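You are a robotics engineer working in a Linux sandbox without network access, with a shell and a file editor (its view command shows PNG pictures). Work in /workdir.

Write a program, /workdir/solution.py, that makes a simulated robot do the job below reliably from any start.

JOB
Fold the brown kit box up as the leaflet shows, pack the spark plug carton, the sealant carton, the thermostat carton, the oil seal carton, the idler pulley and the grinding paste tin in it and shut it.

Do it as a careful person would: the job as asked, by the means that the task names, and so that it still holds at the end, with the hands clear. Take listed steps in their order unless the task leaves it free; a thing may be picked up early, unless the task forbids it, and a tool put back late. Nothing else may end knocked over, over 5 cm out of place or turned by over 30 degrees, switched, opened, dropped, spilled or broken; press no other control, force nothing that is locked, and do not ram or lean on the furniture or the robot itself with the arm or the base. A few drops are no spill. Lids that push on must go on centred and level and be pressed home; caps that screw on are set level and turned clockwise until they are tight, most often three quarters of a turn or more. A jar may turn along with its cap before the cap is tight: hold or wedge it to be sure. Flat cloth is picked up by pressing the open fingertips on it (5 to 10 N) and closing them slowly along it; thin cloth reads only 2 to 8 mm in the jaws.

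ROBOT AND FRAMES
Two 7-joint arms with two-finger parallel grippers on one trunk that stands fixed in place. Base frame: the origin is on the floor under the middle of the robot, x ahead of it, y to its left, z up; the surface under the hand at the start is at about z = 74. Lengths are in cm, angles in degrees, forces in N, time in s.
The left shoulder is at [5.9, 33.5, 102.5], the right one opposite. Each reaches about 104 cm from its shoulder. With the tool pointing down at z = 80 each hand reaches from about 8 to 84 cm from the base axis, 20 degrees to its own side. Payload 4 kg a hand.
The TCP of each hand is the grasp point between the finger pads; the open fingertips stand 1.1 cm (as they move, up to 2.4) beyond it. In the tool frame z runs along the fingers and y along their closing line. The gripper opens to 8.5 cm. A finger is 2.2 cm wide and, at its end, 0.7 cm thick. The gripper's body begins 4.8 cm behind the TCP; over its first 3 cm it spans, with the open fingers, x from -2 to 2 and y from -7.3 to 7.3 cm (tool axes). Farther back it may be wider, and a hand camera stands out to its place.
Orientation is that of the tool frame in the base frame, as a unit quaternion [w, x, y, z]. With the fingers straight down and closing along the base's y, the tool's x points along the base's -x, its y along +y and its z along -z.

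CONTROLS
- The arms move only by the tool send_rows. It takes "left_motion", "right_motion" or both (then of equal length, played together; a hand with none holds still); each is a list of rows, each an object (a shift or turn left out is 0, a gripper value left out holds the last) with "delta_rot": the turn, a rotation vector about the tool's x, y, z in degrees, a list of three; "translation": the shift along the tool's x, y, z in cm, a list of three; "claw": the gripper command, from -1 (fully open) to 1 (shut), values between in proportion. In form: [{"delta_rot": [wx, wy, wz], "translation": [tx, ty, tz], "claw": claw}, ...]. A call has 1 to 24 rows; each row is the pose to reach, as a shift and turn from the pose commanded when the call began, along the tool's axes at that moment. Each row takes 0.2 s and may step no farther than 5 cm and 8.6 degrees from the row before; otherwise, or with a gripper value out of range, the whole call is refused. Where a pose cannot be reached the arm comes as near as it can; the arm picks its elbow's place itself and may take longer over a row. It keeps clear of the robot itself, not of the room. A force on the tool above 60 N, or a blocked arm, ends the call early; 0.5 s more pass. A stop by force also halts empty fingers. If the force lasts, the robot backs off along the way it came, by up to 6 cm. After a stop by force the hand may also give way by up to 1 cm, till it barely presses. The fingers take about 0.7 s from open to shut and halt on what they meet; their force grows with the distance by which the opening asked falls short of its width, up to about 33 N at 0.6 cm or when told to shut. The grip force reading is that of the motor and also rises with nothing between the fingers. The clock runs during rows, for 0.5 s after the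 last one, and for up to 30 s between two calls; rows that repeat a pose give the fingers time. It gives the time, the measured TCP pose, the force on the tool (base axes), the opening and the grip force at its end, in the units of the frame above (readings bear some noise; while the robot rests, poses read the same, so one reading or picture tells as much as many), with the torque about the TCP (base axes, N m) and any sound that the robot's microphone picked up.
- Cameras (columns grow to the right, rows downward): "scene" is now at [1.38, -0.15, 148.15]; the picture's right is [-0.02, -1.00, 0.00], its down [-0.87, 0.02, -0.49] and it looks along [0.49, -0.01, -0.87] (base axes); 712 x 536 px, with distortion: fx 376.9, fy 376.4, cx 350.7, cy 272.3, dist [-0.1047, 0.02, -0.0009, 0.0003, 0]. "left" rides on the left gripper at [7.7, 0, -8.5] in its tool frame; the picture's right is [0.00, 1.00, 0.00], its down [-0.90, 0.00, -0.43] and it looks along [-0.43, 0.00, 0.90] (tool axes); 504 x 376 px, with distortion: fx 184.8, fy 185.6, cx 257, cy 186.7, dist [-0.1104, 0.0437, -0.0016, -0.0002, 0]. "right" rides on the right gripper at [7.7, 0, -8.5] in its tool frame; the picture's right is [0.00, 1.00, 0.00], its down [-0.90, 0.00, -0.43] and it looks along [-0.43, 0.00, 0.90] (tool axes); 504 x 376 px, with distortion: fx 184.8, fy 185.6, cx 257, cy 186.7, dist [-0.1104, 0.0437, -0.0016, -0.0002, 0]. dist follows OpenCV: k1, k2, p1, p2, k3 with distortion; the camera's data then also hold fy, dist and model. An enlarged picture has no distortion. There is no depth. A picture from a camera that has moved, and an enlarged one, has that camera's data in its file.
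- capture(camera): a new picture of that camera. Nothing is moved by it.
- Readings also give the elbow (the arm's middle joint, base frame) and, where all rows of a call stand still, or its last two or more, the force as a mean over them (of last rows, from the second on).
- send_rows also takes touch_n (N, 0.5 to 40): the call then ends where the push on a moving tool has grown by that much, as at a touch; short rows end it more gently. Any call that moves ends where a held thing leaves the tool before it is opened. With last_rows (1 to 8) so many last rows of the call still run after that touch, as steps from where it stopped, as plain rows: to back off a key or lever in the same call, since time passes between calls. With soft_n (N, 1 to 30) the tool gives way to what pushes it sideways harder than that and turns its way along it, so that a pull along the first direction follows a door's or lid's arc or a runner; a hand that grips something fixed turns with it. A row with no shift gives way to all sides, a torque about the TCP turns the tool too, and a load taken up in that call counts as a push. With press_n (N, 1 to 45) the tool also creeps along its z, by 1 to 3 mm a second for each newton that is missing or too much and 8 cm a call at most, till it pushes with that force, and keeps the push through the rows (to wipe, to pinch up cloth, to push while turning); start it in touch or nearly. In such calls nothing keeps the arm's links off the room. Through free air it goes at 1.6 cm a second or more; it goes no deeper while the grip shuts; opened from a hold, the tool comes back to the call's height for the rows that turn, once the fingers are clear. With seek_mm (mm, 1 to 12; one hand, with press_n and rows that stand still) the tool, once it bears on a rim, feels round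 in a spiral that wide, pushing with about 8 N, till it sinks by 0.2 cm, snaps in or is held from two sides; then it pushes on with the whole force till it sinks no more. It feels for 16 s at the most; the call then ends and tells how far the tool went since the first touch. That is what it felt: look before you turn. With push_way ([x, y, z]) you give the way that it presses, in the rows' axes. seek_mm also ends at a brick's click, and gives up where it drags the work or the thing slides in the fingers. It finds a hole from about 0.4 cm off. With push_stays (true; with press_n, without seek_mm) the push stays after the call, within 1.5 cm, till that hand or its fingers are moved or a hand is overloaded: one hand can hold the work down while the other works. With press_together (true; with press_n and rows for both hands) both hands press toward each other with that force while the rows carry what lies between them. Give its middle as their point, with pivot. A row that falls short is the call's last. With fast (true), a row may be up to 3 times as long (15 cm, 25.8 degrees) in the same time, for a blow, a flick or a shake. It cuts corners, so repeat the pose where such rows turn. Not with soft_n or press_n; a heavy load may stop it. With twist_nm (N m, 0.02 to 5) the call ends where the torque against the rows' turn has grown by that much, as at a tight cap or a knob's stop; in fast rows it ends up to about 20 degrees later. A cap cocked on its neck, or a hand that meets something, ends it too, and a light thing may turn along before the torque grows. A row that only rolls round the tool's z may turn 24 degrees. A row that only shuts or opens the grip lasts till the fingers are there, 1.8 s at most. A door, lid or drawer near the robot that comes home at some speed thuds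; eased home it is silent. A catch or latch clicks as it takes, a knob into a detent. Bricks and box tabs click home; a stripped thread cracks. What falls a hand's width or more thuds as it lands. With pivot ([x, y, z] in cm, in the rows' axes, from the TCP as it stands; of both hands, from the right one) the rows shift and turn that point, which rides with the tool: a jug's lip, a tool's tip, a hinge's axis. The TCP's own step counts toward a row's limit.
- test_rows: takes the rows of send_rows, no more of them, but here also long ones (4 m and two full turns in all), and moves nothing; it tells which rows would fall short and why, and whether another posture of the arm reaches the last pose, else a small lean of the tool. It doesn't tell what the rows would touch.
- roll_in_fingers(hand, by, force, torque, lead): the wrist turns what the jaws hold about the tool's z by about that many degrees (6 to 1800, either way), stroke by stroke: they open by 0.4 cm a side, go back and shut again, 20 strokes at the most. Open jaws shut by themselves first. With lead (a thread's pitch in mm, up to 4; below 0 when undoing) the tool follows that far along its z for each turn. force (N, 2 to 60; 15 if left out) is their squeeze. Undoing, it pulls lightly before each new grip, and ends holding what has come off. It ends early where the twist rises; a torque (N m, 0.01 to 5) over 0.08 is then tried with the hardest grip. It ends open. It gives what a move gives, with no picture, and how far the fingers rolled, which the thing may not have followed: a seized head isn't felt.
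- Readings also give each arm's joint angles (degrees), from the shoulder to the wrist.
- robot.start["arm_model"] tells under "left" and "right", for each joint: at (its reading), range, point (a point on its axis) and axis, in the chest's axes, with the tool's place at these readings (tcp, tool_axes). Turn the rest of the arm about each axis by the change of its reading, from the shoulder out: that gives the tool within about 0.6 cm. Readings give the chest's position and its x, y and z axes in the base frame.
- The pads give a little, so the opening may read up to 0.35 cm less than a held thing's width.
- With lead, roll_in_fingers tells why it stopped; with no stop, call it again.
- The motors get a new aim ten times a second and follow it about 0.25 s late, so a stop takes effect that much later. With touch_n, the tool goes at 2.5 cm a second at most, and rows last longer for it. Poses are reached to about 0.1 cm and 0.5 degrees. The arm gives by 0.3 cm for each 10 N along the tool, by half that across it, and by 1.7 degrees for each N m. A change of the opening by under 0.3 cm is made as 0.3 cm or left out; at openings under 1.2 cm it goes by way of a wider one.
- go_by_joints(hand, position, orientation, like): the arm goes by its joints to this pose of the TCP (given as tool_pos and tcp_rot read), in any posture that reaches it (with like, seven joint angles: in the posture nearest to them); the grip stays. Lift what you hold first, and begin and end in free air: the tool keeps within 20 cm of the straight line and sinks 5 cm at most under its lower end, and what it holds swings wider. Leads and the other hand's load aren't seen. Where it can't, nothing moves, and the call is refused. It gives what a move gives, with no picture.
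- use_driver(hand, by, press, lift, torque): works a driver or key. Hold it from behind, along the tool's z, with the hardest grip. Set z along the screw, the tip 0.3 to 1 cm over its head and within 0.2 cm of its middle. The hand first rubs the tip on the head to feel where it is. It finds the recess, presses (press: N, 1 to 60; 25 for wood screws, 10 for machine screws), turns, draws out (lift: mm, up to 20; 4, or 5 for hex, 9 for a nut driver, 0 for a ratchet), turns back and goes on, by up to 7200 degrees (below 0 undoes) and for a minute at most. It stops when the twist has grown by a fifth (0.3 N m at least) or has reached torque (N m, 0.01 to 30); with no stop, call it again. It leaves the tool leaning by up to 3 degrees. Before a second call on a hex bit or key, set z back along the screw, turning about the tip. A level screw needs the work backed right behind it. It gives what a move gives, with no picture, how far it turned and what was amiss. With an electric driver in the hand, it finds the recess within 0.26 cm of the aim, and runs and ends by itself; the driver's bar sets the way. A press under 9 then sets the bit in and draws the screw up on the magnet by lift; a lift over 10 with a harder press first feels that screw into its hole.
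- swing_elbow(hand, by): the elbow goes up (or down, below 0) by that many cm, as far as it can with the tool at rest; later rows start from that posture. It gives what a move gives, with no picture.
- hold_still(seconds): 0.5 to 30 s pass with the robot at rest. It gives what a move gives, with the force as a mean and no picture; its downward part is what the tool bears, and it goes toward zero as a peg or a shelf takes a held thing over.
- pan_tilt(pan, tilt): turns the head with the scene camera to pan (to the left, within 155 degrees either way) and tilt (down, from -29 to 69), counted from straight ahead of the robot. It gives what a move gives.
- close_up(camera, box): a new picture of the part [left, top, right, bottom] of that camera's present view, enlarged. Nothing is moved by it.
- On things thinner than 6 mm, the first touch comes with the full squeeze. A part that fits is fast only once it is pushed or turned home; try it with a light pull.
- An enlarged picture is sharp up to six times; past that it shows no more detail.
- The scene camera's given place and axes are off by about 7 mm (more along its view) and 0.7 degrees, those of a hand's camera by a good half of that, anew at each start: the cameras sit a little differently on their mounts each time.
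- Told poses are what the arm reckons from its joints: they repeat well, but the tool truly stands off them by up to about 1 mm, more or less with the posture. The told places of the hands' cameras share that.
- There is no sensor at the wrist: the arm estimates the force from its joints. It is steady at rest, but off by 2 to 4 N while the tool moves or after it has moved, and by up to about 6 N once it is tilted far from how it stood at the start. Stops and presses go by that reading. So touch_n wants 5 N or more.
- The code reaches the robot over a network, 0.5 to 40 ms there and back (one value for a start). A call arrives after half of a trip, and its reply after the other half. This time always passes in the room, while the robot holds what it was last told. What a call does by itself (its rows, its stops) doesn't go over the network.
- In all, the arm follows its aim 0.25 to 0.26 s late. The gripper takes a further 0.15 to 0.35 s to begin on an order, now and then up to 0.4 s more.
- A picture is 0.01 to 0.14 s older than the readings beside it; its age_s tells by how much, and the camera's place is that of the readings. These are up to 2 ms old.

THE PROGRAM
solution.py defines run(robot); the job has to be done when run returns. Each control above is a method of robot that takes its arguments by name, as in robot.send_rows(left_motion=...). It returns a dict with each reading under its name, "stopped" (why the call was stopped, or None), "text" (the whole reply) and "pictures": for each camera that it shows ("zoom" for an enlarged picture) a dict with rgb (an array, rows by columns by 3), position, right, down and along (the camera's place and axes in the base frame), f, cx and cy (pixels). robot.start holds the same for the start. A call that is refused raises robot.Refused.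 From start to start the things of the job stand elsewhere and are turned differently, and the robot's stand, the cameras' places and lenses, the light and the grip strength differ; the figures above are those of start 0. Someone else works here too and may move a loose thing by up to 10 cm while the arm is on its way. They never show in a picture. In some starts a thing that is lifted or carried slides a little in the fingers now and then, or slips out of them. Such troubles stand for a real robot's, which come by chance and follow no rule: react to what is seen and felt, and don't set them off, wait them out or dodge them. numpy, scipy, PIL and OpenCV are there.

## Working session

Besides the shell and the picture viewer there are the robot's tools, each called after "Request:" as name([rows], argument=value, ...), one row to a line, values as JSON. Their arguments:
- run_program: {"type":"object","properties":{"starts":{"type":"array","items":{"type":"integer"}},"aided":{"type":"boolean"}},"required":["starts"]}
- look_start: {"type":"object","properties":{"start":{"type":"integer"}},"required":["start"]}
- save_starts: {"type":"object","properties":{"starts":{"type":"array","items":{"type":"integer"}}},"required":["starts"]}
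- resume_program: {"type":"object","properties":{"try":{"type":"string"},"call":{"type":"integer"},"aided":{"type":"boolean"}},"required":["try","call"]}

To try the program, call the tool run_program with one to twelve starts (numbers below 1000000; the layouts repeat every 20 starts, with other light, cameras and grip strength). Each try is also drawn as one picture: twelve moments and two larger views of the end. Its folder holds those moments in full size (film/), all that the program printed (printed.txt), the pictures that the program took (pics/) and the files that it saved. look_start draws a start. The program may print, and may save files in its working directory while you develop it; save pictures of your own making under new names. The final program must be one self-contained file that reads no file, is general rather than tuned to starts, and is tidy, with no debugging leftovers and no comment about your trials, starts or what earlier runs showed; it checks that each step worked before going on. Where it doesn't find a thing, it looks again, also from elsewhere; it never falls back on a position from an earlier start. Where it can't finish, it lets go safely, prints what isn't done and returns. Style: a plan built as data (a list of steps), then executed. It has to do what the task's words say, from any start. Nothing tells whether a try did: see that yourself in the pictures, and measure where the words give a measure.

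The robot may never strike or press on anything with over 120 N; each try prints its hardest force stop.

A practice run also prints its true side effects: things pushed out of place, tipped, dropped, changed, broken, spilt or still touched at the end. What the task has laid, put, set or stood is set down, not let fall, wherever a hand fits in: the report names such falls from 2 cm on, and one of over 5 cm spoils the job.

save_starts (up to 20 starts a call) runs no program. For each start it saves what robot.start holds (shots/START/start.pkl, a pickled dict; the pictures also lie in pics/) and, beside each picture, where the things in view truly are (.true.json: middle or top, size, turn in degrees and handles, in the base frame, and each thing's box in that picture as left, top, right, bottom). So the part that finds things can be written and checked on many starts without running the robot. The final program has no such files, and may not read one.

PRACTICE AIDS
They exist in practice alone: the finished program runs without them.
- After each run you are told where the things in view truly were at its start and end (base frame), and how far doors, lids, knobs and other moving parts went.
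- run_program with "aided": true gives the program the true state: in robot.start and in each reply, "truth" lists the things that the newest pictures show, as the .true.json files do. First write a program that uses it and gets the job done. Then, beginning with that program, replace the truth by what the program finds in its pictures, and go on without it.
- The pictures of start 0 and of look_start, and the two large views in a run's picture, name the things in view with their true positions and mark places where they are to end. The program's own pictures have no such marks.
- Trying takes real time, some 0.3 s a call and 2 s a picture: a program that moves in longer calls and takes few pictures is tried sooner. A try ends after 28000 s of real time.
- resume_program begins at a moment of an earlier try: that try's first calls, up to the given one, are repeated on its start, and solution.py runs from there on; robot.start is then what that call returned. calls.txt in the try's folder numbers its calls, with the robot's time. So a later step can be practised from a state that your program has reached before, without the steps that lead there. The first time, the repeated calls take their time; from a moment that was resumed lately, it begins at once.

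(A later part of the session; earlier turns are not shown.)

```bash
cd /workdir; cat src/e_ready.py src/f_fold.py
```

```text
# ---------------------------------------------------------------- getting ready

POSTURE = [-48, 50, -115, 106, -136, -98, 19]
# Where fingers come down beside the blank, in the box frame.
FINGER_ROOM = [(0, -22.5), (0, 36.2)] + [(s * x, y) for s in (-1, 1)
                                         for x, y in ((17.8, 23), (19, 0), (19, 10.5), (19, -10.5))]
BLANK = cKDTree(np.concatenate([along_outline(panel.outline, 0.7)[0] for panel in PANELS.values()]))


def turn_wrists(work):
    """Bring each arm that is not in it into the posture in which the hand can turn and lean freely."""
    def wrong(hand):
        return arms.now[hand + '_joint angles'][5] > 0

    arms = work.arms
    for hand in filter(wrong, HANDS):
        high = arms.aims[hand].shifted(Z * (104 - arms.aims[hand].tcp[2]))
        arms.move({hand: [high, Pose(vec(36, 28 * SIDE[hand], 104), high.axes, SHUT)]})
    for hand, (ahead, out) in product(HANDS, ((36, 28), (42, 31), (39, 24), (46, 28))):
        if wrong(hand):
            x, y, z, w = Rotation.from_matrix(upright(own_side(hand))).as_quat().tolist()
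            with suppress(Trouble):
                arms.call('go_by_joints', hand=hand, position=[ahead, out * SIDE[hand], 104],
                          orientation=[w, x, y, z], like=POSTURE)
            arms.settle(hand)
    if any(map(wrong, HANDS)):
        raise Trouble('a wrist has not turned over')


def find_blank(work):
    """Find the flat blank, and use it to learn how the three cameras truly sit."""
    work.arms.call('pan_tilt', pan=-5, tilt=54)
    work.arms.move({hand: [parked(hand)] for hand in HANDS})
    overview = work.view('scene')
    work.box = search_box(overview, Place(54, -10, 0), {}, 26, 54)
    views = [overview, work.close_view()]
    for camera, tips in ((own_side, {'left': (0, 25, 17), 'right': (0, -11, 17)}),
                         (lambda hand: -X, {'left': (-9, 19, 9), 'right': (-9, -12, 9)})):
        work.travel({hand: tip_at(work.box.world(tips[hand]), upright(camera(hand))) for hand in HANDS})
        views += [work.view(hand) for hand in HANDS]
    box, mounts, agreement = calibrate(views, work.box)
    if agreement < 0.35:
        raise Trouble('the cameras do not agree about the blank')
    work.box, work.mounts = box, mounts


def find_surroundings(work):
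    """Find the table's edge and the leaflet."""
    view = work.survey()
    work.edge = find_table_edge(view, work.box)[1]
    work.leaflet = find_leaflet(view, work.box)[1]
    slope = work.leaflet.axes() @ turn(Y, 27)
    work.arms.leaflet = Block(work.leaflet.world(0 * Z), slope, (0, -21.5, 0), (6, 21.5, 31))


def find_things(work):
    """See where the box and the six parts lie now."""
    view = work.survey()
    work.look()
    for name in PARTS:
        locate(work, name, view)


def edge_risk(work, place, point):
    """A panel is lifted from the table or from clear beyond its edge, but not from right at the edge."""
    overhang = -work.edge.local(place.world((*point, 0)))[0]
    return max(0, min(overhang + 3.2, 1.8 - overhang))


def leaflet_risk(work, place, points):
    x, y, _ = work.leaflet.local(place.world(np.c_[points, np.zeros(len(points))])).T
    gap = np.hypot(np.minimum(x, 0), np.maximum(np.abs(y) - 21, 0)) - np.maximum(x, 0) * (np.abs(y) < 21)
    return 0.3 * max(0, 3.5 - gap.min()) + 4 * max(0, 1.3 - gap.min())


def wall_risk(work, place, side):
    if side < 0:
        return 3 * edge_risk(work, place, (-16, 0))
    return leaflet_risk(work, place, [(19.5, 0)]) + 0.3 * max(0, place.x - 55)


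def glide(start, end):
    """The places that the blank passes on its way."""
    count = int(start.away(end) / 1.5 + abs(end.yaw - start.yaw) / 3) + 1
    return [Place(*p) for p in np.linspace(start, end, count + 1)]


def room_left(work, station, points):
    """How far these points on the table are from the blank's way and from the fingers' room."""
    flat = [place.local(points)[..., :2] for place in glide(work.box, station)]
    fingers = np.minimum(cKDTree(FINGER_ROOM).query(flat[-1])[0],
                         np.linalg.norm(flat[0] - (19 * work.first_side, 0), axis=-1))
    return np.minimum(BLANK.query(flat)[0].min(0) - 1.0, fingers - 2.6)


def in_the_way(work, station):
    return [name for name, place in work.parts.items()
            if room_left(work, station, place.world(footprint(name, 1.6))).min() < 0]


def choose_station(work):
    """Choose the wall that is raised first, and the place to which the blank is then moved by it."""
    def risk(place):
        floor = work.edge.local(place.world([(-10.65, -8, 0), (-10.65, 8, 0), (-11.4, 23, 0)]))[:, 0].min()
        return (3 * edge_risk(work, place, (-14.7, 23)) + 4 * max(0, 1.2 - floor)
                + (wall_risk(work, place, -1) if work.first_side > 0 else 0)
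                + leaflet_risk(work, place, [(19.5, y) for y in range(-12, 13, 3)] + [(18.2, 23)])
                + 0.5 * max(0, place.x - 55) + 0.3 * max(0, 44 - place.x)
                + 0.008 * (place.y + 9) ** 2 + 0.006 * place.yaw ** 2 + 0.01 * place.away(work.box))

    work.first_side = min((-1, 1), key=lambda side: wall_risk(work, work.box, side) + 0.2 * side)
    places = [Place(*p) for p in product(np.arange(39, 58, 0.5), range(-17, -1), range(-9, 10, 3))]
    least = np.inf
    for cost, place in sorted((risk(place), place) for place in places):
        if cost >= least:
            break
        cost += 0.6 * len(in_the_way(work, place))
        if cost < least:
            least, work.station = cost, place


def free_table(work, name):
    """Points of the table, and which of them are bare and out of the way once this part is lifted."""
    tones, points = work.overview.plan(Place(52, -5, 0), 0, 36, 66, 1.0)
    bare = neutral(tones) & (np.abs(warmth(tones)) < 0.13) & (tones[..., 1] > -0.6)
    bare &= work.overview.shows(work.overview.pixels(points))
    bare |= cKDTree(work.parts[name].world(footprint(name))).query(points)[0] < 3
    bare &= work.edge.local(points)[..., 0] > 0
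    bare = cv2.erode(bare.astype(np.uint8), np.ones((3, 3)), borderValue=0) > 0
    return points, bare & (room_left(work, work.station, points) > 0.8)


def free_spot(work, name, hand, grip):
    """The nearest free place for a part at which the hand has room to set it down."""
    place, outline, blocks = work.parts[name], footprint(name, 1.0), work.blocks(name)
    points, free = free_table(work, name)
    taken = cKDTree(points[~free])
    yaws = [yaw for yaw in place.yaw + np.arange(-90, 91, 15) if swing(hand, yaw + grip.bearing) <= 100]
    spots = [Place(x, y, yaw) for yaw in yaws for x, y, _ in points[free][
        taken.query(points[free][:, None] + outline @ turn(Z, yaw).T)[0].min(1) > 0.75]]
    spots.sort(key=lambda spot: spot.away(place) + 0.08 * abs(spot.yaw - place.yaw))
    for room, spot in product((3.2, 1.5), spots):
        rim, pose = spot.world(outline), grip_pose(work, name, grip, spot, 2.6)
        if (in_reach(hand, pose) and blocks[0].gap(rim) > 3 + room
                and all(block.gap(rim + Z) > room and block.gap(pose.body()) > 1 for block in blocks)):
            return spot
    raise Trouble(f'there is no free spot for the {name}')


def clear_the_way(work):
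    """Set aside the parts that lie where the blank or the fingers have to go."""
    for name in in_the_way(work, work.station):
        hand = nearer_hand(work, name)
        grip = sight(work, name, hand)
        level = grip._replace(side=0)
        carry(work, name, hand, grip, level, free_spot(work, name, hand, level))
        sight(work, name, hand, level)
        work.stand_aside(hand)
    if in_the_way(work, work.station):
        raise Trouble('a part is still in the way')

# ---------------------------------------------------------------- folding

WALLS = {-1: 'near wall', 1: 'far wall'}


def holding(hand, spot, z, lean=25):
    return at(*spot, z, upright(own_side(hand), own_side(hand), lean))


def leaning(angle, camera=-1):
    """Fingers that close along y, with the wrist leant toward the lid's side."""
    return turn(-X, angle) @ upright(camera * X)


def take_places(work, hand, first, spot, lean=25):
    """One hand goes to its first pose while the other comes to press the card down at a spot."""
    other, before = OTHER[hand], work.box
    work.travel({hand: first.shifted(Z * max(0, 9 - first.tip()[2])).placed(before),
                 other: holding(other, spot, 9, lean).placed(before)})
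    work.look()
    if work.box.away(before) > 2 or abs(work.box.yaw - before.yaw) > 8:
        raise Trouble('the box has been moved')
    work.move({hand: [first], other: [holding(other, spot, 1.5, lean)]}, step=2.0, touch_n=14)
    work.move({other: [holding(other, spot, z, lean) for z in (0.3, -1.0)]})
    if work.arms.force(other)[2] < 8:
        raise Trouble(f'the {other} hand does not bear on the card')


def beside(name, camera):
    """Makes poses of the shut fingers by their distance out from a panel's hinge and their height."""
    panel = PANELS[name]
    hinge, out = vec(*panel.hinge, 0), vec(*panel.out, 0)
    return lambda r, z, tilt=0: tip_at(hinge + out * r + Z * z, turn(np.cross(out, Z), tilt) @ upright(camera))


def peel(work, hand, pose, length, spot, top=44):
    """Lift a flat panel's edge by friction, then get the fingertip under it and push it up."""
    edge = pose(length, 0).placed(work.box).tip()
    low = -0.1 if work.edge.local(edge)[0] < -0.5 else -0.6
    take_places(work, hand, pose(length + 1.6, 1.5, 8), spot)
    inward = [pose(length + r, z, 8) for r, z in ((1.6, 0.3), (1.6, low), (0.66, low), (-0.14, low), (-0.94, low))]
    upward = [pose(length * cos(a) - 0.94, length * sin(a), 8) for a in (0, 3, 7, *np.linspace(12, top, 7), top, top, top)]
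    work.move({hand: inward + upward})
    under = [pose(length + r, z) for r, z in ((0.8, 3.5), (2.2, 1.4), (2, 0.1), (1, 0.1))]
    onward = [pose(length * cos(a) - 0.275 - 0.005 * a, 0.1 + length * (sin(a) - sin(15))) for a in (15, 20, 27, 35, 45, 58)]
    work.move({hand: under + onward})


def crease(work, hand, name, length, bend, spot, camera=None):
    """Fold a panel well past its place and keep it there a while, as it springs back."""
    pose, radius = beside(name, own_side(hand) if camera is None else camera), length - 1.05

    def bent(angle):
        return pose(radius * cos(angle) + 0.15 * sin(angle) + 0.66,
                    min(radius - 0.8, 0.15 + radius * sin(angle) - 0.15 * cos(angle)))

    peel(work, hand, pose, length, spot)
    work.move({hand: [bent(a) for a in np.linspace(95, bend, 8)] + [bent(bend)] * 16})
    work.move({hand: [bent(a) for a in np.linspace(bend, 95, 4)[1:]] + [pose(2.2, length + 1.5)]})


def raise_side_wall(work, first):
    side = work.first_side if first else -work.first_side
    crease(work, 'right', WALLS[side], 5.35, 182, (-6 * side, 1))
    ears = [name for name, panel in PANELS.items() if panel.parent == WALLS[side]]
    work.confirm(WALLS[side], 89, 12, dict.fromkeys(ears, -35))
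    work.loose.update(ears)


def move_blank(work):
    """Take the blank by its standing wall and bring it to the station."""
    def grip(z, width):
        return at(10.65 * work.first_side, 0, z, upright(own_side('right')), width)

    if work.box.away(work.station) < 0.6 and abs(work.box.yaw - work.station.yaw) < 2:
        return
    work.travel({'right': grip(9, 3.5).placed(work.box)})
    work.look()
    held = grip(2.6, SHUT)
    work.move({'right': [grip(9, 3.5), held.opened(3.5)] + [held] * 4})
    if not 0.12 < work.arms.measured('right').width < 0.7:
        raise Trouble('the wall is not in the fingers')
    way = [held.shifted(0.4 * Z).placed(place) for place in glide(work.box, work.station)]
    work.arms.move({'right': way + [held.placed(work.station)] * 2})
    work.box = work.station
    work.move({'right': [held.opened(3.5)] * 3 + [grip(9, 3.5)]})
    work.stand_aside('right')
    work.look()
    if work.box.away(work.station) > 1 or abs(work.box.yaw - work.station.yaw) > 3:
        raise Trouble('the blank is not at the station')


def fold_ear(work, hand, side):
    """Sweep the inner finger round a side wall's ear. Each hand does the ears of its own side."""
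    end = SIDE[hand]

    def pose(out, along, width=4.2, z=2.0):
        return at(side * (10.65 + out + width / 2), end * (7.82 + along), z,
                  upright(own_side(hand), own_side(hand), 25), width)

    take_places(work, hand, pose(6, 1.5, 1.5), (0, -4 * end))
    sweep = [pose(*point) for point in (
        (5, 2.8, 2.4), (4, 3.8, 3.3), (2.7, 4.9), (1.4, 5.4), (0.2, 5.4), (-1, 5, 4.2, 1.8), (-1.9, 4.2, 4.2, 1.8),
        (-2.6, 3.2), (-3.1, 1.85, 4.2, 2.3), (-3.1, 0.6, 4.2, 2.5), (-3.1, -0.6, 3.7, 2.3), (-2.8, -1.7, 3.1),
        (-2.1, -2.7, 2.4), (-1.7, -3.1, 1.85))]
    work.move({hand: sweep + sweep[-1:] * 10})
    work.move({hand: [pose(-3, -2.2), pose(-3.2, -1.5), pose(-3.2, 1), pose(-3.2, 3), pose(-3.2, 5, 4.2, 8)]})
    work.confirm(f"{'near' if side < 0 else 'far'} {'front' if end < 0 else 'back'} ear", 88, 25)


def straddle(y, z, width, lean, x=4.5):
    """The right hand open across the front wall, given by the tip of its outer finger."""
    return at(x, y + width / 2 * cos(lean), z + width / 2 * sin(lean), turn(X, lean) @ upright(X), width)


def raise_front_wall(work):
    """Stand the inner wall up, take it in the fingers and swing the front wall up by it."""
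    def pose(r, z, tilt=0):
        return beside('inner wall', X)(r - 0.33, z, tilt)

    def grip(angle, lean, width, along=3.0, back=0.0):
        return at(0, -back - 8.15 - 5.97 * cos(angle) + along * sin(lean), 0.2 + 5.97 * sin(angle) + along * cos(lean),
                  leaning(lean, 1), width)

    peel(work, 'right', pose, 5.35, (0, 3.5), top=50)
    push = [pose(r, z) for r, z in ((0.5, 3.6), (-1.5, 3.4), (-3, 2.6), (-3, 2.6), (-3, 2.6), (-1, 3.6), (1.5, 6.5))]
    work.move({'right': push + [grip(0, 0, 6, 7, 1)] * 2 + [grip(0, 0, 6, 3, 1)] + [grip(0, 0, SHUT)] * 5})
    if not 0.12 < work.arms.measured('right').width < 0.7:
        raise Trouble('the inner wall is not in the fingers')
    work.move({'right': [grip(a, 0.2 * a, SHUT) for a in (6, 14, 24, 36, 48, 60, 72, 84, 84, 84, 84, 84)]})
    work.angles.update({'front wall': 50, 'wall top': 45, 'inner wall': 45})
    work.loose.update(('front wall', 'wall top', 'inner wall'))
    work.arms.clicks = 0
    work.move({'right': [grip(84, 17, 4)] * 3 + [grip(70, 14, 4, 5), grip(60, 10, 4, 7.5), at(0, -18.5, 12, upright(X), 4),
                                                 straddle(-19, 6, 5, 58), straddle(-17, 3.5, 5, 58)]})


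def latch_front_wall(work):
    """Roll the inner wall over the ears, then press on the top and squeeze till its tabs click in."""
    def pinch(width, z=1.5):
        return at(4.5, -8.3 + max(width, 0.93) / 2, z, upright(X), width)

    def press(z, y=-7.9):
        return at(-6.5, y, z, upright(Y, unit(vec(-0.5, 1, 0)), 32))

    work.move({'right': [straddle(-12, 3.7, 5, 58), straddle(-10, 4.3, 5, 58)]
               + [straddle(-8.3, 4.5, width, 58) for width in (5, 4.5, 4, 3.5, 3.2, 3.2)]})
    work.move({'right': [straddle(-8.3, *key) for key in (
        (4.3, 2.8, 45), (4.0, 2.4, 30), (3.6, 2.1, 15), (3.0, 2.1, 0), (2.0, 2.1, 0), (1.5, 2.1, 0))]})
    work.move({'left': [holding('left', spot, z) for spot, z in (((0, 3.5), 1), ((-2, 4), 8), ((-6.5, 4), 8))]})
    work.arms.settle('left')
    work.move({'left': [press(z) for z in (8.5, 7, 6.2, 5.0, 4.2, 3.5, 3.5)]})
    for _ in range(6):
        work.move({'right': [pinch(1.5)] * 3 + [pinch(SHUT)] * 5})
        work.move({'right': [pinch(1.5)] * 4})
        if work.arms.clicks >= 2:
            break
    work.move({'left': [press(8), press(9, 4)]})
    work.move({'right': [pinch(2.4)] * 3 + [pinch(4, 3), pinch(4, 8)]})


def close_front(work):
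    if work.angles.get('front wall', 0) < 30:
        raise_front_wall(work)
    else:
        take_places(work, 'right', straddle(-17, 3.5, 5, 58), (0, 3.5))
    latch_front_wall(work)
    work.confirm('front wall', 90, 9, {'wall top': 85, 'inner wall': 95})
    if work.arms.clicks < 2:
        raise Trouble('the tabs have not clicked in')


def fold_wing(work, side):
    name = 'near wing' if side < 0 else 'far wing'
    crease(work, 'left', name, 4.5, 170, (-4 * side, 21.5))
    work.confirm(name, 93, 11)


def fold_flap(work):
    crease(work, 'left', 'flap', 4.35, 115, (0, 16.5), camera=-X)
    work.angles['flap'] = work.confirm('flap', 64, 25)


def on_lid(back, lid, along, inward, x=0.0):
    """A point by its distance along the lid from the hinge, and off the lid's inner face."""
    return vec(x, 8.16 + 5.32 * cos(back) + along * cos(back + lid) - inward * sin(back + lid),
               0.15 + 5.32 * sin(back) + along * sin(back + lid) + inward * cos(back + lid))


def raise_lid(work):
    """Lift the lid by its near wing, then push it upright from behind to crease the back wall's hinge."""
    def grip(angle, width, inward=1.9):
        axes = turn(vec(0, cos(angle), sin(angle)), 4) @ turn(-X, 25 - 0.72 * angle) @ upright(Y)
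        return tip_at(on_lid(angle, 0, 8.5, inward, -10.3 + 0.06 * inward), axes, width)

    def push(angle):
        return tip_at(on_lid(angle, 0, 12, -0.6), leaning(50))

    take_places(work, 'left', grip(0, 3, 6.5), (2, 1.5), lean=18)
    work.move({'left': [grip(0, 3)] + [grip(0, SHUT)] * 4})
    if not 0.12 < work.arms.measured('left').width < 0.7:
        raise Trouble('the wing is not in the fingers')
    work.move({'left': [grip(a, SHUT) for a in (3, 8, 14, 20, 28, 36, 44, 52, 60)] + [grip(68, SHUT)] * 11})
    work.angles['back wall'] = 22
    work.loose.update(('back wall', 'lid', 'flap', 'near wing', 'far wing'))
    work.move({'left': [grip(68, 3)] * 3 + [grip(64, 3, 5), grip(60, 3, 9), at(-10, 12, 26, upright(Y)),
                                            at(0, 30, 22, leaning(30)), at(0, 32, 10, leaning(50)), at(0, 28, 4, leaning(50))]})
    work.move({'left': [push(a) for a in (15, 25, 35, 45, 55, 65, 75, 85)] + [push(93)] * 9})
    work.move({'left': [push(a) for a in (80, 65, 50, 38, 25)] + [at(0, 33, 6, leaning(50))]})
    work.angles['back wall'] = work.confirm('back wall', 38, 20)


def shut_lid(work):
    """The left hand swings the lid over and presses it home; the right one tucks the flap in."""
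    def push(back, lid):
        return tip_at(on_lid(back, lid, 11, -0.5), leaning(50 - 0.3 * lid))

    def steady(z, y=-7.35):
        return at(0, y, z, leaning(-55, 1))

    def tuck(lid, flap, along=2.3):
        point = on_lid(90, lid, 15.25 + along * cos(flap) + 0.15 * sin(flap), along * sin(flap) - 0.15 * cos(flap))
        return tip_at(point + vec(0, -0.38, -0.54), leaning(-55, 1))

    work.travel({'left': at(0, 33, 10, leaning(50)).placed(work.box), 'right': steady(9).placed(work.box)})
    work.look()
    work.move({'left': [at(0, 29, 4, leaning(50)), push(25, 0)], 'right': [steady(z) for z in (9, 7, 6, 5.3)]})
    work.move({'left': [push(a, 0) for a in (35, 45, 55, 65, 75, 85, 90)] + [push(90, a) for a in (10, 20, 30, 36, 42, 48)]})
    work.move({'right': [steady(7, -9), steady(7, -14)]})
    work.move({'left': [push(90, a) for a in (56, 64, 69, 69)]})
    work.move({'right': [tuck(69, 50, 3.2)] + [tuck(69, flap) for flap in (70, 90, 105, 115, 115)]})
    work.move({'left': [push(90, a) for a in (72, 75, 78, 80, 80)], 'right': [tuck(a, 115) for a in (71, 73, 75, 77, 77)]})
    work.move({'right': [tuck(77, 115).shifted(vec(0, -2, 0.3)), steady(9, -15)]})
    work.move({'left': [push(90, a) for a in (84, 88, 91)] + [push(90, 93)] * 15})
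    work.move({'left': [push(90, 93).shifted(Z * z) for z in (0.5, 1, 2, 4, 8)]})
    work.angles['back wall'] = 89
    work.loose.clear()
    work.confirm('lid', 92, 6, {'flap': 87})
```

```bash
cd /workdir; cat src/g_pack.py src/h_run.py; cat dev/mk.py; cat dev/log.sh
```

```text
# ---------------------------------------------------------------- packing

# A grip in a part's own frame: the hand camera's bearing, the lean about the closing line, the
# lean across it, the shift toward the camera, the fingertips' height and the opening to spare.
Grip = namedtuple('Grip', 'bearing lean side shift depth spare')
# A part is set down at the first point of its track, then slid along it; the fingers close across.
Slot = namedtuple('Slot', 'across shift track')
SLOTS = {
    'spark plug carton': Slot('x', 0, [(-4.2, -1), (-6.3, -2.3)]),
    'idler pulley': Slot('x', 0, [(-0.3, 3.9), (-1.5, 4.75), (-6.1, 4.75)]),
    'sealant carton': Slot('y', 1.8, [(3.4, 3.3), (3.4, 5.8)]),
    'thermostat carton': Slot('x', 0, [(3.8, -2), (6.1, -3.9)]),
    'grinding paste tin': Slot('x', 0, [(0.5, 1.1), (1.5, 1.6), (6.4, 1.6)]),
    'oil seal carton': Slot('y', 0, [(-0.3, -1.4)])}


def in_box(work, place):
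    x, y, _ = work.box.local(place.world(0 * Z))
    return bool(work.angles.get('front wall')) and abs(x) < 10 and abs(y) < 7.5


def grip_pose(work, name, grip, place, spare=None):
    """The hand on a part that lies at this place; with no opening to spare it is shut."""
    width = PARTS[name].width
    axes = turn(Z, grip.bearing) @ upright(X)
    tip = axes[:, 0] * grip.shift + Z * (grip.depth + CARD * in_box(work, place))
    axes = turn(axes[:, 1], grip.lean) @ turn(axes[:, 0], grip.side) @ axes
    return tip_at(tip, axes, width).opened(SHUT if spare is None else min(WIDE, width + spare)).placed(place)


def hover(work, name, grip):
    pose = grip_pose(work, name, grip, work.parts[name], WIDE)
    return pose.shifted(-8.5 * pose.axes[:, 2])


def nearer_hand(work, name):
    return 'left' if work.box.local(work.parts[name].world(0 * Z))[1] > 6 else 'right'


def choose_grip(work, name, hand):
    """The most upright grip that is within reach and leaves room for the hand."""
    part, place, blocks = PARTS[name], work.parts[name], work.blocks(name)
    period = 15 if part.band is None else 90 if part.length == part.width else 180
    options = []
    for bearing, lean, side, spare in product(
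            range(0, 360, period), range(-18, 25, 6), range(-18, 19, 6), (2.6, 1.4)):
        swung = swing(hand, place.yaw + bearing)
        depth = min(1.0, part.height / 3) + abs(sin(side)) * (part.width + spare) / 3
        if swung <= 100:
            cost = 0.002 * swung + 0.03 * abs(lean) + 0.06 * abs(side) + 0.4 * (spare < 2)
            options.append((cost, Grip(bearing, lean, side, SLOTS[name].shift, depth, spare)))
    best = (np.inf, None)
    for cost, grip in sorted(options):
        if cost >= best[0]:
            break
        pose = grip_pose(work, name, grip, place, grip.spare)
        if in_reach(hand, pose):
            gap = min(block.gap(pose.body()) for block in blocks)
            best = min(best, (cost + 3 * max(0, 1 - gap) + 10 * max(0, -gap), grip))
    if best[1] is None:
        raise Trouble(f'the {name} is out of reach')
    return best[1]


def spot_part(work, view, name, near, span):
    """Look for a part in a view, and note where it lies. Tells whether it was there."""
    def allowed(points):
        free = np.ones(points.shape[:2], bool)
        if span > 5:
            for place in work.vacant[name]:
                free &= np.hypot(points[..., 0] - place.x, points[..., 1] - place.y) > 3
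            behind, along, _ = np.moveaxis(work.leaflet.local(points), -1, 0)
            free &= ((behind < 0) | (np.abs(along) > 21)) & (work.edge.local(points)[..., 0] > -1)
        return free

    score, place = find_part(view, name, near, span, CARD * in_box(work, near), allowed)
    if score > PARTS[name].likeness:
        work.parts[name] = place
        return True
    return False


def locate(work, name, view=None):
    """Search the table for a part: with the scene camera, then from elsewhere with the hands' cameras."""
    if spot_part(work, view or work.survey(), name, Place(58, -8, 0), 66):
        return
    for x, y in ((0, 0), (0, 35), (0, -30), (18, 35), (18, -30)):
        hand = 'left' if y > 0 else 'right'
        goal = at(x, y, 22, upright(own_side(hand)), WIDE).placed(work.box)
        work.travel({hand: goal, OTHER[hand]: parked(OTHER[hand])})
        if spot_part(work, work.view(hand), name, Place(*goal.tcp[:2], 0), 28):
            return
    raise Trouble(f'the {name} is not to be seen')


def sight(work, name, hand, grip=None):
    """Bring a hand over a part and measure the part's place with its camera. Gives a grip for it."""
    for _ in range(4):
        aimed = work.parts[name]
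        work.travel({hand: hover(work, name, grip or choose_grip(work, name, hand))})
        view = work.view(hand)
        if not (spot_part(work, view, name, aimed, 3) or spot_part(work, view, name, aimed, 14)):
            work.vacant[name] = [aimed]
            locate(work, name)
        elif work.parts[name].away(aimed) < 2.5:
            return choose_grip(work, name, hand)
        grip = None
    raise Trouble(f'the {name} does not lie still')


def look_inside(work, *names):
    """Measure the places of parts in the box, from where no wall hides them."""
    work.travel({'right': at(0, 5, 11, upright(-Y), WIDE).placed(work.box)})
    view = work.view('right')
    for name in names:
        if not (spot_part(work, view, name, work.parts[name], 3) or spot_part(work, view, name, work.box, 12)):
            locate(work, name)
        if not in_box(work, work.parts[name]):
            raise Trouble(f'the {name} is not in the box')


def take(work, name, hand, grip):
    """Come down round a part, gently, and shut the fingers on it."""
    place, width = work.parts[name], PARTS[name].width
    around = grip_pose(work, name, grip, place, grip.spare)
    work.arms.move({hand: [around.shifted(-height * around.axes[:, 2]) for height in (8.5, 3.2, 3.2)]})
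    work.arms.lower(hand, around, 0.4)
    work.arms.move({hand: [work.arms.aims[hand].opened(SHUT)] * 2})
    if abs(work.arms.measured(hand).width - width + 0.1) > 0.45:
        raise Trouble(f'the {name} is not in the fingers')


def let_go(work, name, hand, spare=1.0):
    pose = work.arms.aims[hand].opened(PARTS[name].width + spare)
    work.arms.move({hand: [pose] * 3 + [pose.shifted(5 * Z)]})
    work.carried.pop(hand, None)


def carry(work, name, hand, grip, level, goal):
    """Pick a part up with one grip and set it down, flat, with the levelled one."""
    take(work, name, hand, grip)
    start, end = work.arms.aims[hand], grip_pose(work, name, level, goal)
    work.carried[hand] = (name, start)
    work.arms.move({hand: [start.shifted(Z)] + work.route(hand, end.shifted(4.5 * Z))}, step=3.0, carrying=True)
    if work.arms.measured(hand).width < PARTS[name].width - 0.6:
        raise Trouble(f'the {name} has slipped out')
    work.arms.lower(hand, end, 1.2, carrying=True)
    work.parts[name] = goal
    let_go(work, name, hand, 1.4)


def slot_place(work, name, hand, point, bearing):
    """The place of a part that is held at this bearing, at a point of its track."""
    camera = 90 * SIDE[hand] if SLOTS[name].across == 'x' else 180
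    return Place(*work.box.world((*point, 0))[:2], work.box.yaw + camera - bearing)


def slide_grip(work, name):
    """A grip high on a part in the box, so that the knuckles clear the walls."""
    part = PARTS[name]
    bearing = wrapped(slot_place(work, name, 'right', (0, 0), 0).yaw - work.parts[name].yaw)
    if part.band:
        period = 90 if part.length == part.width else 180
        bearing = period * round(bearing / period)
    return Grip(bearing, 0, 0, SLOTS[name].shift, min(1.6, part.height - 0.7), 1.4)


def pack(work, name):
    """Carry a part into the box, then slide it to its place there with the right hand."""
    track = SLOTS[name].track
    if not in_box(work, work.parts[name]):
        hand = nearer_hand(work, name)
        grip = sight(work, name, hand)
        work.look()
        level = grip._replace(side=0, depth=min(1.0, PARTS[name].height / 3))
        carry(work, name, hand, grip, level, slot_place(work, name, hand, track[0], grip.bearing))
        work.stand_aside('left')
    for _ in range(3):
        look_inside(work, name)
        grip = slide_grip(work, name)
        places = [slot_place(work, name, 'right', point, grip.bearing) for point in track]
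        short = work.parts[name].away(places[-1])
        if short < 0.6:
            return work.stand_aside('right')
        take(work, name, 'right', grip)
        way = [grip_pose(work, name, grip, place).shifted(0.1 * Z) for place in places[1 if short > 1.5 else -1:] or places]
        work.arms.move({'right': way}, step=1.0, carrying=True)
        work.parts[name] = places[-1]
        let_go(work, name, 'right', 0.7)
    raise Trouble(f'the {name} does not stay in its place')


def check_contents(work):
    look_inside(work, *SLOTS)
    work.stand_aside('right')


def pack_the_rest(work):
    for name in SLOTS:
        if not in_box(work, work.parts[name]):
            pack(work, name)

# ---------------------------------------------------------------- the plan

# A step that fails is tried again after its repairs.
Step = namedtuple('Step', 'name skill arguments repairs', defaults=[(), ()])
TRIES = 4
FAULTS = (Trouble, ValueError, IndexError, cv2.error)
PLAN_ANEW = (find_things, choose_station, clear_the_way)
BRING_BACK = (find_things, clear_the_way, move_blank)
PLAN = [
    Step('find the blank', find_blank),
    Step('find the table edge and the leaflet', find_surroundings),
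    Step('find the parts', find_things),
    Step('choose where to fold', choose_station),
    Step('clear the way', clear_the_way),
    Step('raise the first side wall', raise_side_wall, (True,), PLAN_ANEW),
    Step('find the parts again', find_things),
    Step('clear the way again', clear_the_way),
    Step('move the blank', move_blank, (), (find_things, clear_the_way)),
    Step('raise the second side wall', raise_side_wall, (False,), BRING_BACK),
    Step('fold the far front ear in', fold_ear, ('right', 1), BRING_BACK),
    Step('fold the near front ear in', fold_ear, ('right', -1), BRING_BACK),
    Step('fold the far back ear in', fold_ear, ('left', 1), BRING_BACK),
    Step('fold the near back ear in', fold_ear, ('left', -1), BRING_BACK),
    Step('roll the front wall over the ears', close_front, (), BRING_BACK),
    Step('fold the near wing', fold_wing, (-1,), BRING_BACK),
    Step('fold the far wing', fold_wing, (1,), BRING_BACK),
    Step('fold the flap', fold_flap, (), BRING_BACK),
    Step('raise the lid', raise_lid, (), BRING_BACK),
    *(Step(f'pack the {name}', pack, (name,)) for name in SLOTS),
    Step('see that all is packed', check_contents, (), (pack_the_rest,)),
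    Step('shut the lid', shut_lid)]


def recover(work):
    """Put back what is still held, let go of the card, and bring the hands clear."""
    arms = work.arms
    arms.settle(*HANDS)
    for hand, (name, start) in list(work.carried.items()):
        if arms.measured(hand).width > 1.5:
            work.travel({hand: start.shifted(3.5 * Z)})
            arms.move({hand: [start.shifted(Z), start]})
            let_go(work, name, hand)
        work.carried.pop(hand, None)
    for hand in HANDS:
        pose = arms.measured(hand)
        if pose.width > 0.12:
            pose = pose.opened(min(WIDE, pose.width + 1.5))
        arms.move({hand: [pose] * 3 + [pose.shifted(Z * max(0, TABLE + 12 - pose.tip()[2]))]})
    if work.box:
        work.stand_aside(*HANDS)


def attempt(work, step):
    for repairs in [()] + [step.repairs] * (TRIES - 1):
        try:
            for skill in (turn_wrists, *repairs):
                skill(work)
            step.skill(work, *step.arguments)
            return True
        except FAULTS as fault:
            print(f'{step.name}: {fault}')
        try:
            recover(work)
        except FAULTS as fault:
            print(f'clearing the hands: {fault}')
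    return False


def run(robot):
    work = Work(robot)
    for number, step in enumerate(PLAN):
        if not attempt(work, step):
            print('Not done:', '; '.join(left.name for left in PLAN[number:]))
            return
    print('The box is folded, packed and shut.')
# usage: mk.py [final] ['dict(...)' options] [state.pkl] [extra.py]
import sys,glob,base64,pickle,py_compile
src=''.join(open(f).read() for f in sorted(glob.glob('/workdir/src/*.py')))
if 'final' not in sys.argv:
    opt='{}'; st=None; extra=''
    for a in sys.argv[1:]:
        if a.endswith('.pkl'): b=open(a,'rb').read(); st=base64.b64encode(b).decode(); print('resume at call',pickle.loads(b)[1])
        elif a.endswith('.py'): extra+=open(a).read()
        else: opt=f'dict({a})'
    src+=f'\nOPT={opt}\nSTATE={st!r}\n'+open('/workdir/dev/wrap.py').read()+extra
open('/workdir/solution.py','w').write(src); py_compile.compile('/workdir/solution.py',doraise=True)
# log.sh n [pattern]: condensed logs of the last n runs
for d in $(ls -d /workdir/runs/* | tail -${1:-1}); do echo $d; python3 /workdir/dev/cond.py $d "$2"; done
```

```bash
cd /workdir; cat dev/wrap.py; python3 dev/mk.py "save=1"; df -h /workdir | tail -1
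```

```text
# ======================= development wrapper
import pickle, builtins, base64, time as _time
np.set_printoptions(precision=2, suppress=True, linewidth=220)
_log=open('log.txt','w'); _jl=open('joints.txt','w'); _st={'n':0,'truth':{},'k':0,'step':''}
def log(*a): _log.write(' '.join(str(np.round(x,2)) if isinstance(x,(float,np.floating)) else str(x) for x in a)+'\n'); _log.flush()
def print(*a): builtins.print(*a); log('!!',*a)
TN={'near wall':'left side','far wall':'right side','near wing':'left lid wing','far wing':'right lid wing','flap':'lid flap'}
def tname(n): return 'brown kit box '+TN.get(n,n.replace('near','left').replace('far','right'))
def tangles(): return {n:_st['truth'][tname(n)]['now'] for n in PANELS if tname(n) in _st['truth']}
def short(): return ' '.join(f"{''.join(w[0] for w in n.split()) if ' ' in n and 'wing' not in n else n.replace('near ','n').replace('far ','f') if 'wing' in n else n}={v:.0f}" if n!='front wall' else f'FW={v:.0f}' for n,v in tangles().items() if abs(v)>1.5 and n in _st['seen'])
def tbox():
    b=_st['truth'].get('brown kit box')
    if not b: return None
    ys=[]
    for n in('near wall','far wall','front wall','back wall'):
        t=_st['truth'].get(tname(n))
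        if t and n in _st['seen']: ys.append(b['yaw']+wrapped(heading(t['axis'])-b['yaw'],90))
    return Place(*b['centre'][:2],float(np.mean(ys+[b['yaw']])))
_call=Arms.call
def _c(self,control,**k):
    r=_call(self,control,**k); _st['n']+=1
    if r.get('truth'):
        _st['truth'].update({t['name']:t for t in r['truth']}); names={t['name'] for t in r['truth']}; _st['seen']={n for n in PANELS if tname(n) in names}; _st['names']=names
    h=re.findall(r'heard:.*',r['text'])
    if control=='send_rows' and (OPT.get('verbose') and any(v in _st['step'] for v in OPT['verbose']) or r['stopped'] or h):
        w=_st['work']; B=w.box or Place(0,0,0)
        log('   ',_st['n'],f"{r['clock']:.0f}s",short() if _st['truth'] else '',*[f"|{x[0]} tip{B.local(self.measured(x).tip()).round(1)} F{(self.force(x)@B.axes()).round()} w{self.measured(x).width:.2f}" for x in HANDS if x+'_motion' in k],*h,(r['stopped'] or '')[:90])
    if control=='send_rows' and r.get('truth'):
        for x,(name,_) in _st['work'].carried.items():
            t=[t for t in r['truth'] if t['name']==name]; P=self.measured(x)
            if t and x+'_motion' in k: log('      held',_st['n'],((t[0]['centre']-P.tip())@P.axes).round(1),'yaw',round(wrapped(t[0]['yaw']-heading(P.axes[:,0]),90)),'tilt',t[0]['tilt'],f'w{P.width:.2f}',self.force(x).round())
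    if control in('send_rows','go_by_joints'):
        _jl.write(f"{_st['n']} {_st['step'][-16:]} "+' | '.join(f"{np.round(r[x+'_joint angles']).astype(int)} tip{self.measured(x).tip().round().astype(int)} att{attitude(x,self.measured(x).axes).round().astype(int)}" if x+'_motion' in k or k.get('hand')==x else '' for x in HANDS)+'\n'); _jl.flush()
    if control=='send_rows' and re.search('short|reach',r['text']): log('    TEXT',[l for l in r['text'].split('\n') if re.search('short|reach',l)],self.now['left_joint angles'],self.now['right_joint angles'])
    if control=='send_rows':
        for x in HANDS:
            q=np.abs(r[x+'_joint angles']); m=(vec(175,126,175,145,175,117,175)-q); _st['jm']=min(_st.get('jm',(99,'')),(round(m.min()),f'{x[0]}{m.argmin()+1}'))
            _st['fm']=max(_st.get('fm',0),np.linalg.norm(r[x+'_ft_force']))
    return r
Arms.call=_c
_view=Work.view
def _v(self,camera,around=None):
    v=_view(self,camera,around); _st['k']+=1; v.k=_st['k']
    if OPT.get('save',1):
        pic={k:x for k,x in v.picture.items() if k!='rgb'}
        pickle.dump(dict(pic=pic,png=cv2.imencode('.png',np.asarray(v.picture['rgb']))[1],hidden=cv2.imencode('.png',v.hidden)[1],camera=camera,mount=v.mount,step=_st['step'],box=self.box and tuple(self.box),angles=dict(self.angles),loose=set(self.loose),
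          parts={k:tuple(p) for k,p in self.parts.items()},tables=self.tables,tbox=_st['truth'] and tbox() and tuple(tbox()),tangles=tangles(),truth={k:t for k,t in _st['truth'].items() if k in _st.get('names',())},edge=self.edge and tuple(self.edge),leaflet=self.leaflet and tuple(self.leaflet),n=_st['n']),open(f'view{v.k:03}.pkl','wb'))
    return v
Work.view=_v
_fit=fit_box
def fit_box(*a,**k):
    r=_fit(*a,**k); _st['agree']=r[1]; return r
def moved():
    for n in PARTS:
        t=_st['truth'].get(n)
        if t:
            old=_st.setdefault('pp',{}).get(n); _st['pp'][n]=t['centre']
            if old and n not in _st['step'] and not in_box(_st['work'],Place(*t['centre'][:2],0)) and np.linalg.norm(np.subtract(old,t['centre']))>0.7: log('    MOVED',n,old,t['centre'])
_look=Work.look
def _l(self):
    before=self.box; v=_look(self); t=_st['truth'] and tbox()
    log('    look',v.k,f"agree {_st['agree']:.2f} moved",vec(*self.box)-before,*(['err',vec(*self.box)-t] if t else []))
    if OPT.get('true_box'): self.box=t
    moved()
    return v
Work.look=_l
_hinge=hinge_angle
def hinge_angle(views,place,before,after,name):
    m=_hinge(views,place,before,after,name); t=tangles().get(name)
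    log('    hinge',_st['k']-1,name,'true',t,'seen',m,'|',short() if t is not None else '')
    return t if OPT.get('true_hinges') else m
_spot=spot_part
def spot_part(work,view,name,near,span,*a):
    t=_st['truth'].get(name); ok=None
    if not OPT.get('true_parts'): ok=_spot(work,view,name,near,span,*a)
    else:
        if t: work.parts[name]=Place(*t['centre'][:2],t['yaw'])
        ok=bool(t)
    p=work.parts.get(name); B=work.box
    log('    part',view.k,name[:7],ok,f"score {_st.get('score',0):.2f}",*(['at',(B.local(p.world(0*Z))[:2] if in_box(work,p) else vec(p.x,p.y)).round(1)] if p else []),*(['err',vec(p.x-t['centre'][0],p.y-t['centre'][1],wrapped(p.yaw-t['yaw'],90) if PARTS[name].band else 0).round(1),f"z{t['centre'][2]-74:.1f} tilt",t['tilt']] if t and p else []))
    return ok
_fp=find_part
def find_part(*a,**k):
    r=_fp(*a,**k); _st['score']=r[0]; return r
_send=Arms.send
def _s(self,rows,options):
    w=_st['work']
    for hand,(name,_) in w.carried.items():
        ys=OPT.get('slip',{}).get(name[:3])
        if ys and hand in rows and len(rows[hand])>5 and not options:
            y=[w.box.local(p.tip())[1] for p in rows[hand]]; k=int(np.argmin(np.abs(np.array(y)-ys[0])))
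            if abs(y[k]-ys[0])<3:
                log('    INJECT',name,w.box.local(rows[hand][k].tip())); ys.pop(0)
                rows={hand:[p.opened(PARTS[name].width+1.2) if k<=i<k+3 else p for i,p in enumerate(rows[hand]+rows[hand][-1:]*min(4,24-len(rows[hand])))]}
                _send(self,rows,options); return 'the held thing left the tool (injected)'
    return _send(self,rows,options)
Arms.send=_s
def _pack_state(w):
    d={k:v for k,v in w.__dict__.items() if k not in('arms','overview','parts','carried','vacant')}
    d={k:(('Place',tuple(v)) if isinstance(v,Place) else v) for k,v in d.items()}
    o=w.overview
    return dict(d=d,parts={k:tuple(p) for k,p in w.parts.items()},aims={h:tuple(p) for h,p in w.arms.aims.items()},leaflet=w.arms.leaflet and tuple(w.arms.leaflet),truth=_st['truth'],
       overview=o and (dict(o.picture,rgb=None),cv2.imencode('.jpg',np.asarray(o.picture['rgb']))[1],o.mount))
def run(robot):
    work=Work(robot); _st['work']=work; first=0; _st['seen']=set(PANELS)
    if robot.start.get('truth'): _st['truth'].update({t['name']:t for t in robot.start['truth']})
    if STATE:
        first,n,s=pickle.loads(base64.b64decode(STATE)); _st['n']=n
        for k,v in s['d'].items(): setattr(work,k,Place(*v[1]) if isinstance(v,tuple) and v[:1]==('Place',) else v)
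        work.parts={k:Place(*p) for k,p in s['parts'].items()}; work.arms.aims={h:Pose(*p) for h,p in s['aims'].items()}; work.arms.leaflet=s['leaflet'] and Block(*s['leaflet'])
        if s['overview']: work.overview=View(dict(s['overview'][0],rgb=cv2.imdecode(s['overview'][1],1)),'scene',s['overview'][2])
        if robot.start.get('truth'): _st['truth']={**s['truth'],**_st['truth']}
    for number,step in enumerate(PLAN):
        if number<first or number in OPT.get('skip',()): continue
        if number>OPT.get('last',99): break
        pickle.dump((number,_st['n'],_pack_state(work)),open(f'state{number:02}.pkl','wb')); _st['step']=step.name; _st.pop('jm',0); _st.pop('fm',0)
        log(f"#{number} {step.name} call {_st['n']} t={work.arms.now['clock']:.0f}")
        ok=attempt(work,step)
        if step.skill is find_blank and work.box: log('    mounts',*[v.round(2) for v in work.mounts.values()],*(['err',vec(*work.box)-tbox()] if _st['truth'] else []))
        if step.skill is choose_station: log('    box',vec(*work.box),'edge',vec(*work.edge),'leaflet',vec(*work.leaflet),'station',vec(*work.station),work.first_side)
        if _st.get('jm',(99,))[0]<8 or _st.get('fm',0)>40: log('    joint margin',_st.get('jm'),'force',_st.get('fm'))
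        if not ok:
            print('Not done:', step.name); return
    log('END',work.arms.now['clock'],short() if _st['truth'] else '')
    if 'extra' in globals(): extra(work)
/dev/vda        252G  4.6G   77G   6% /
```

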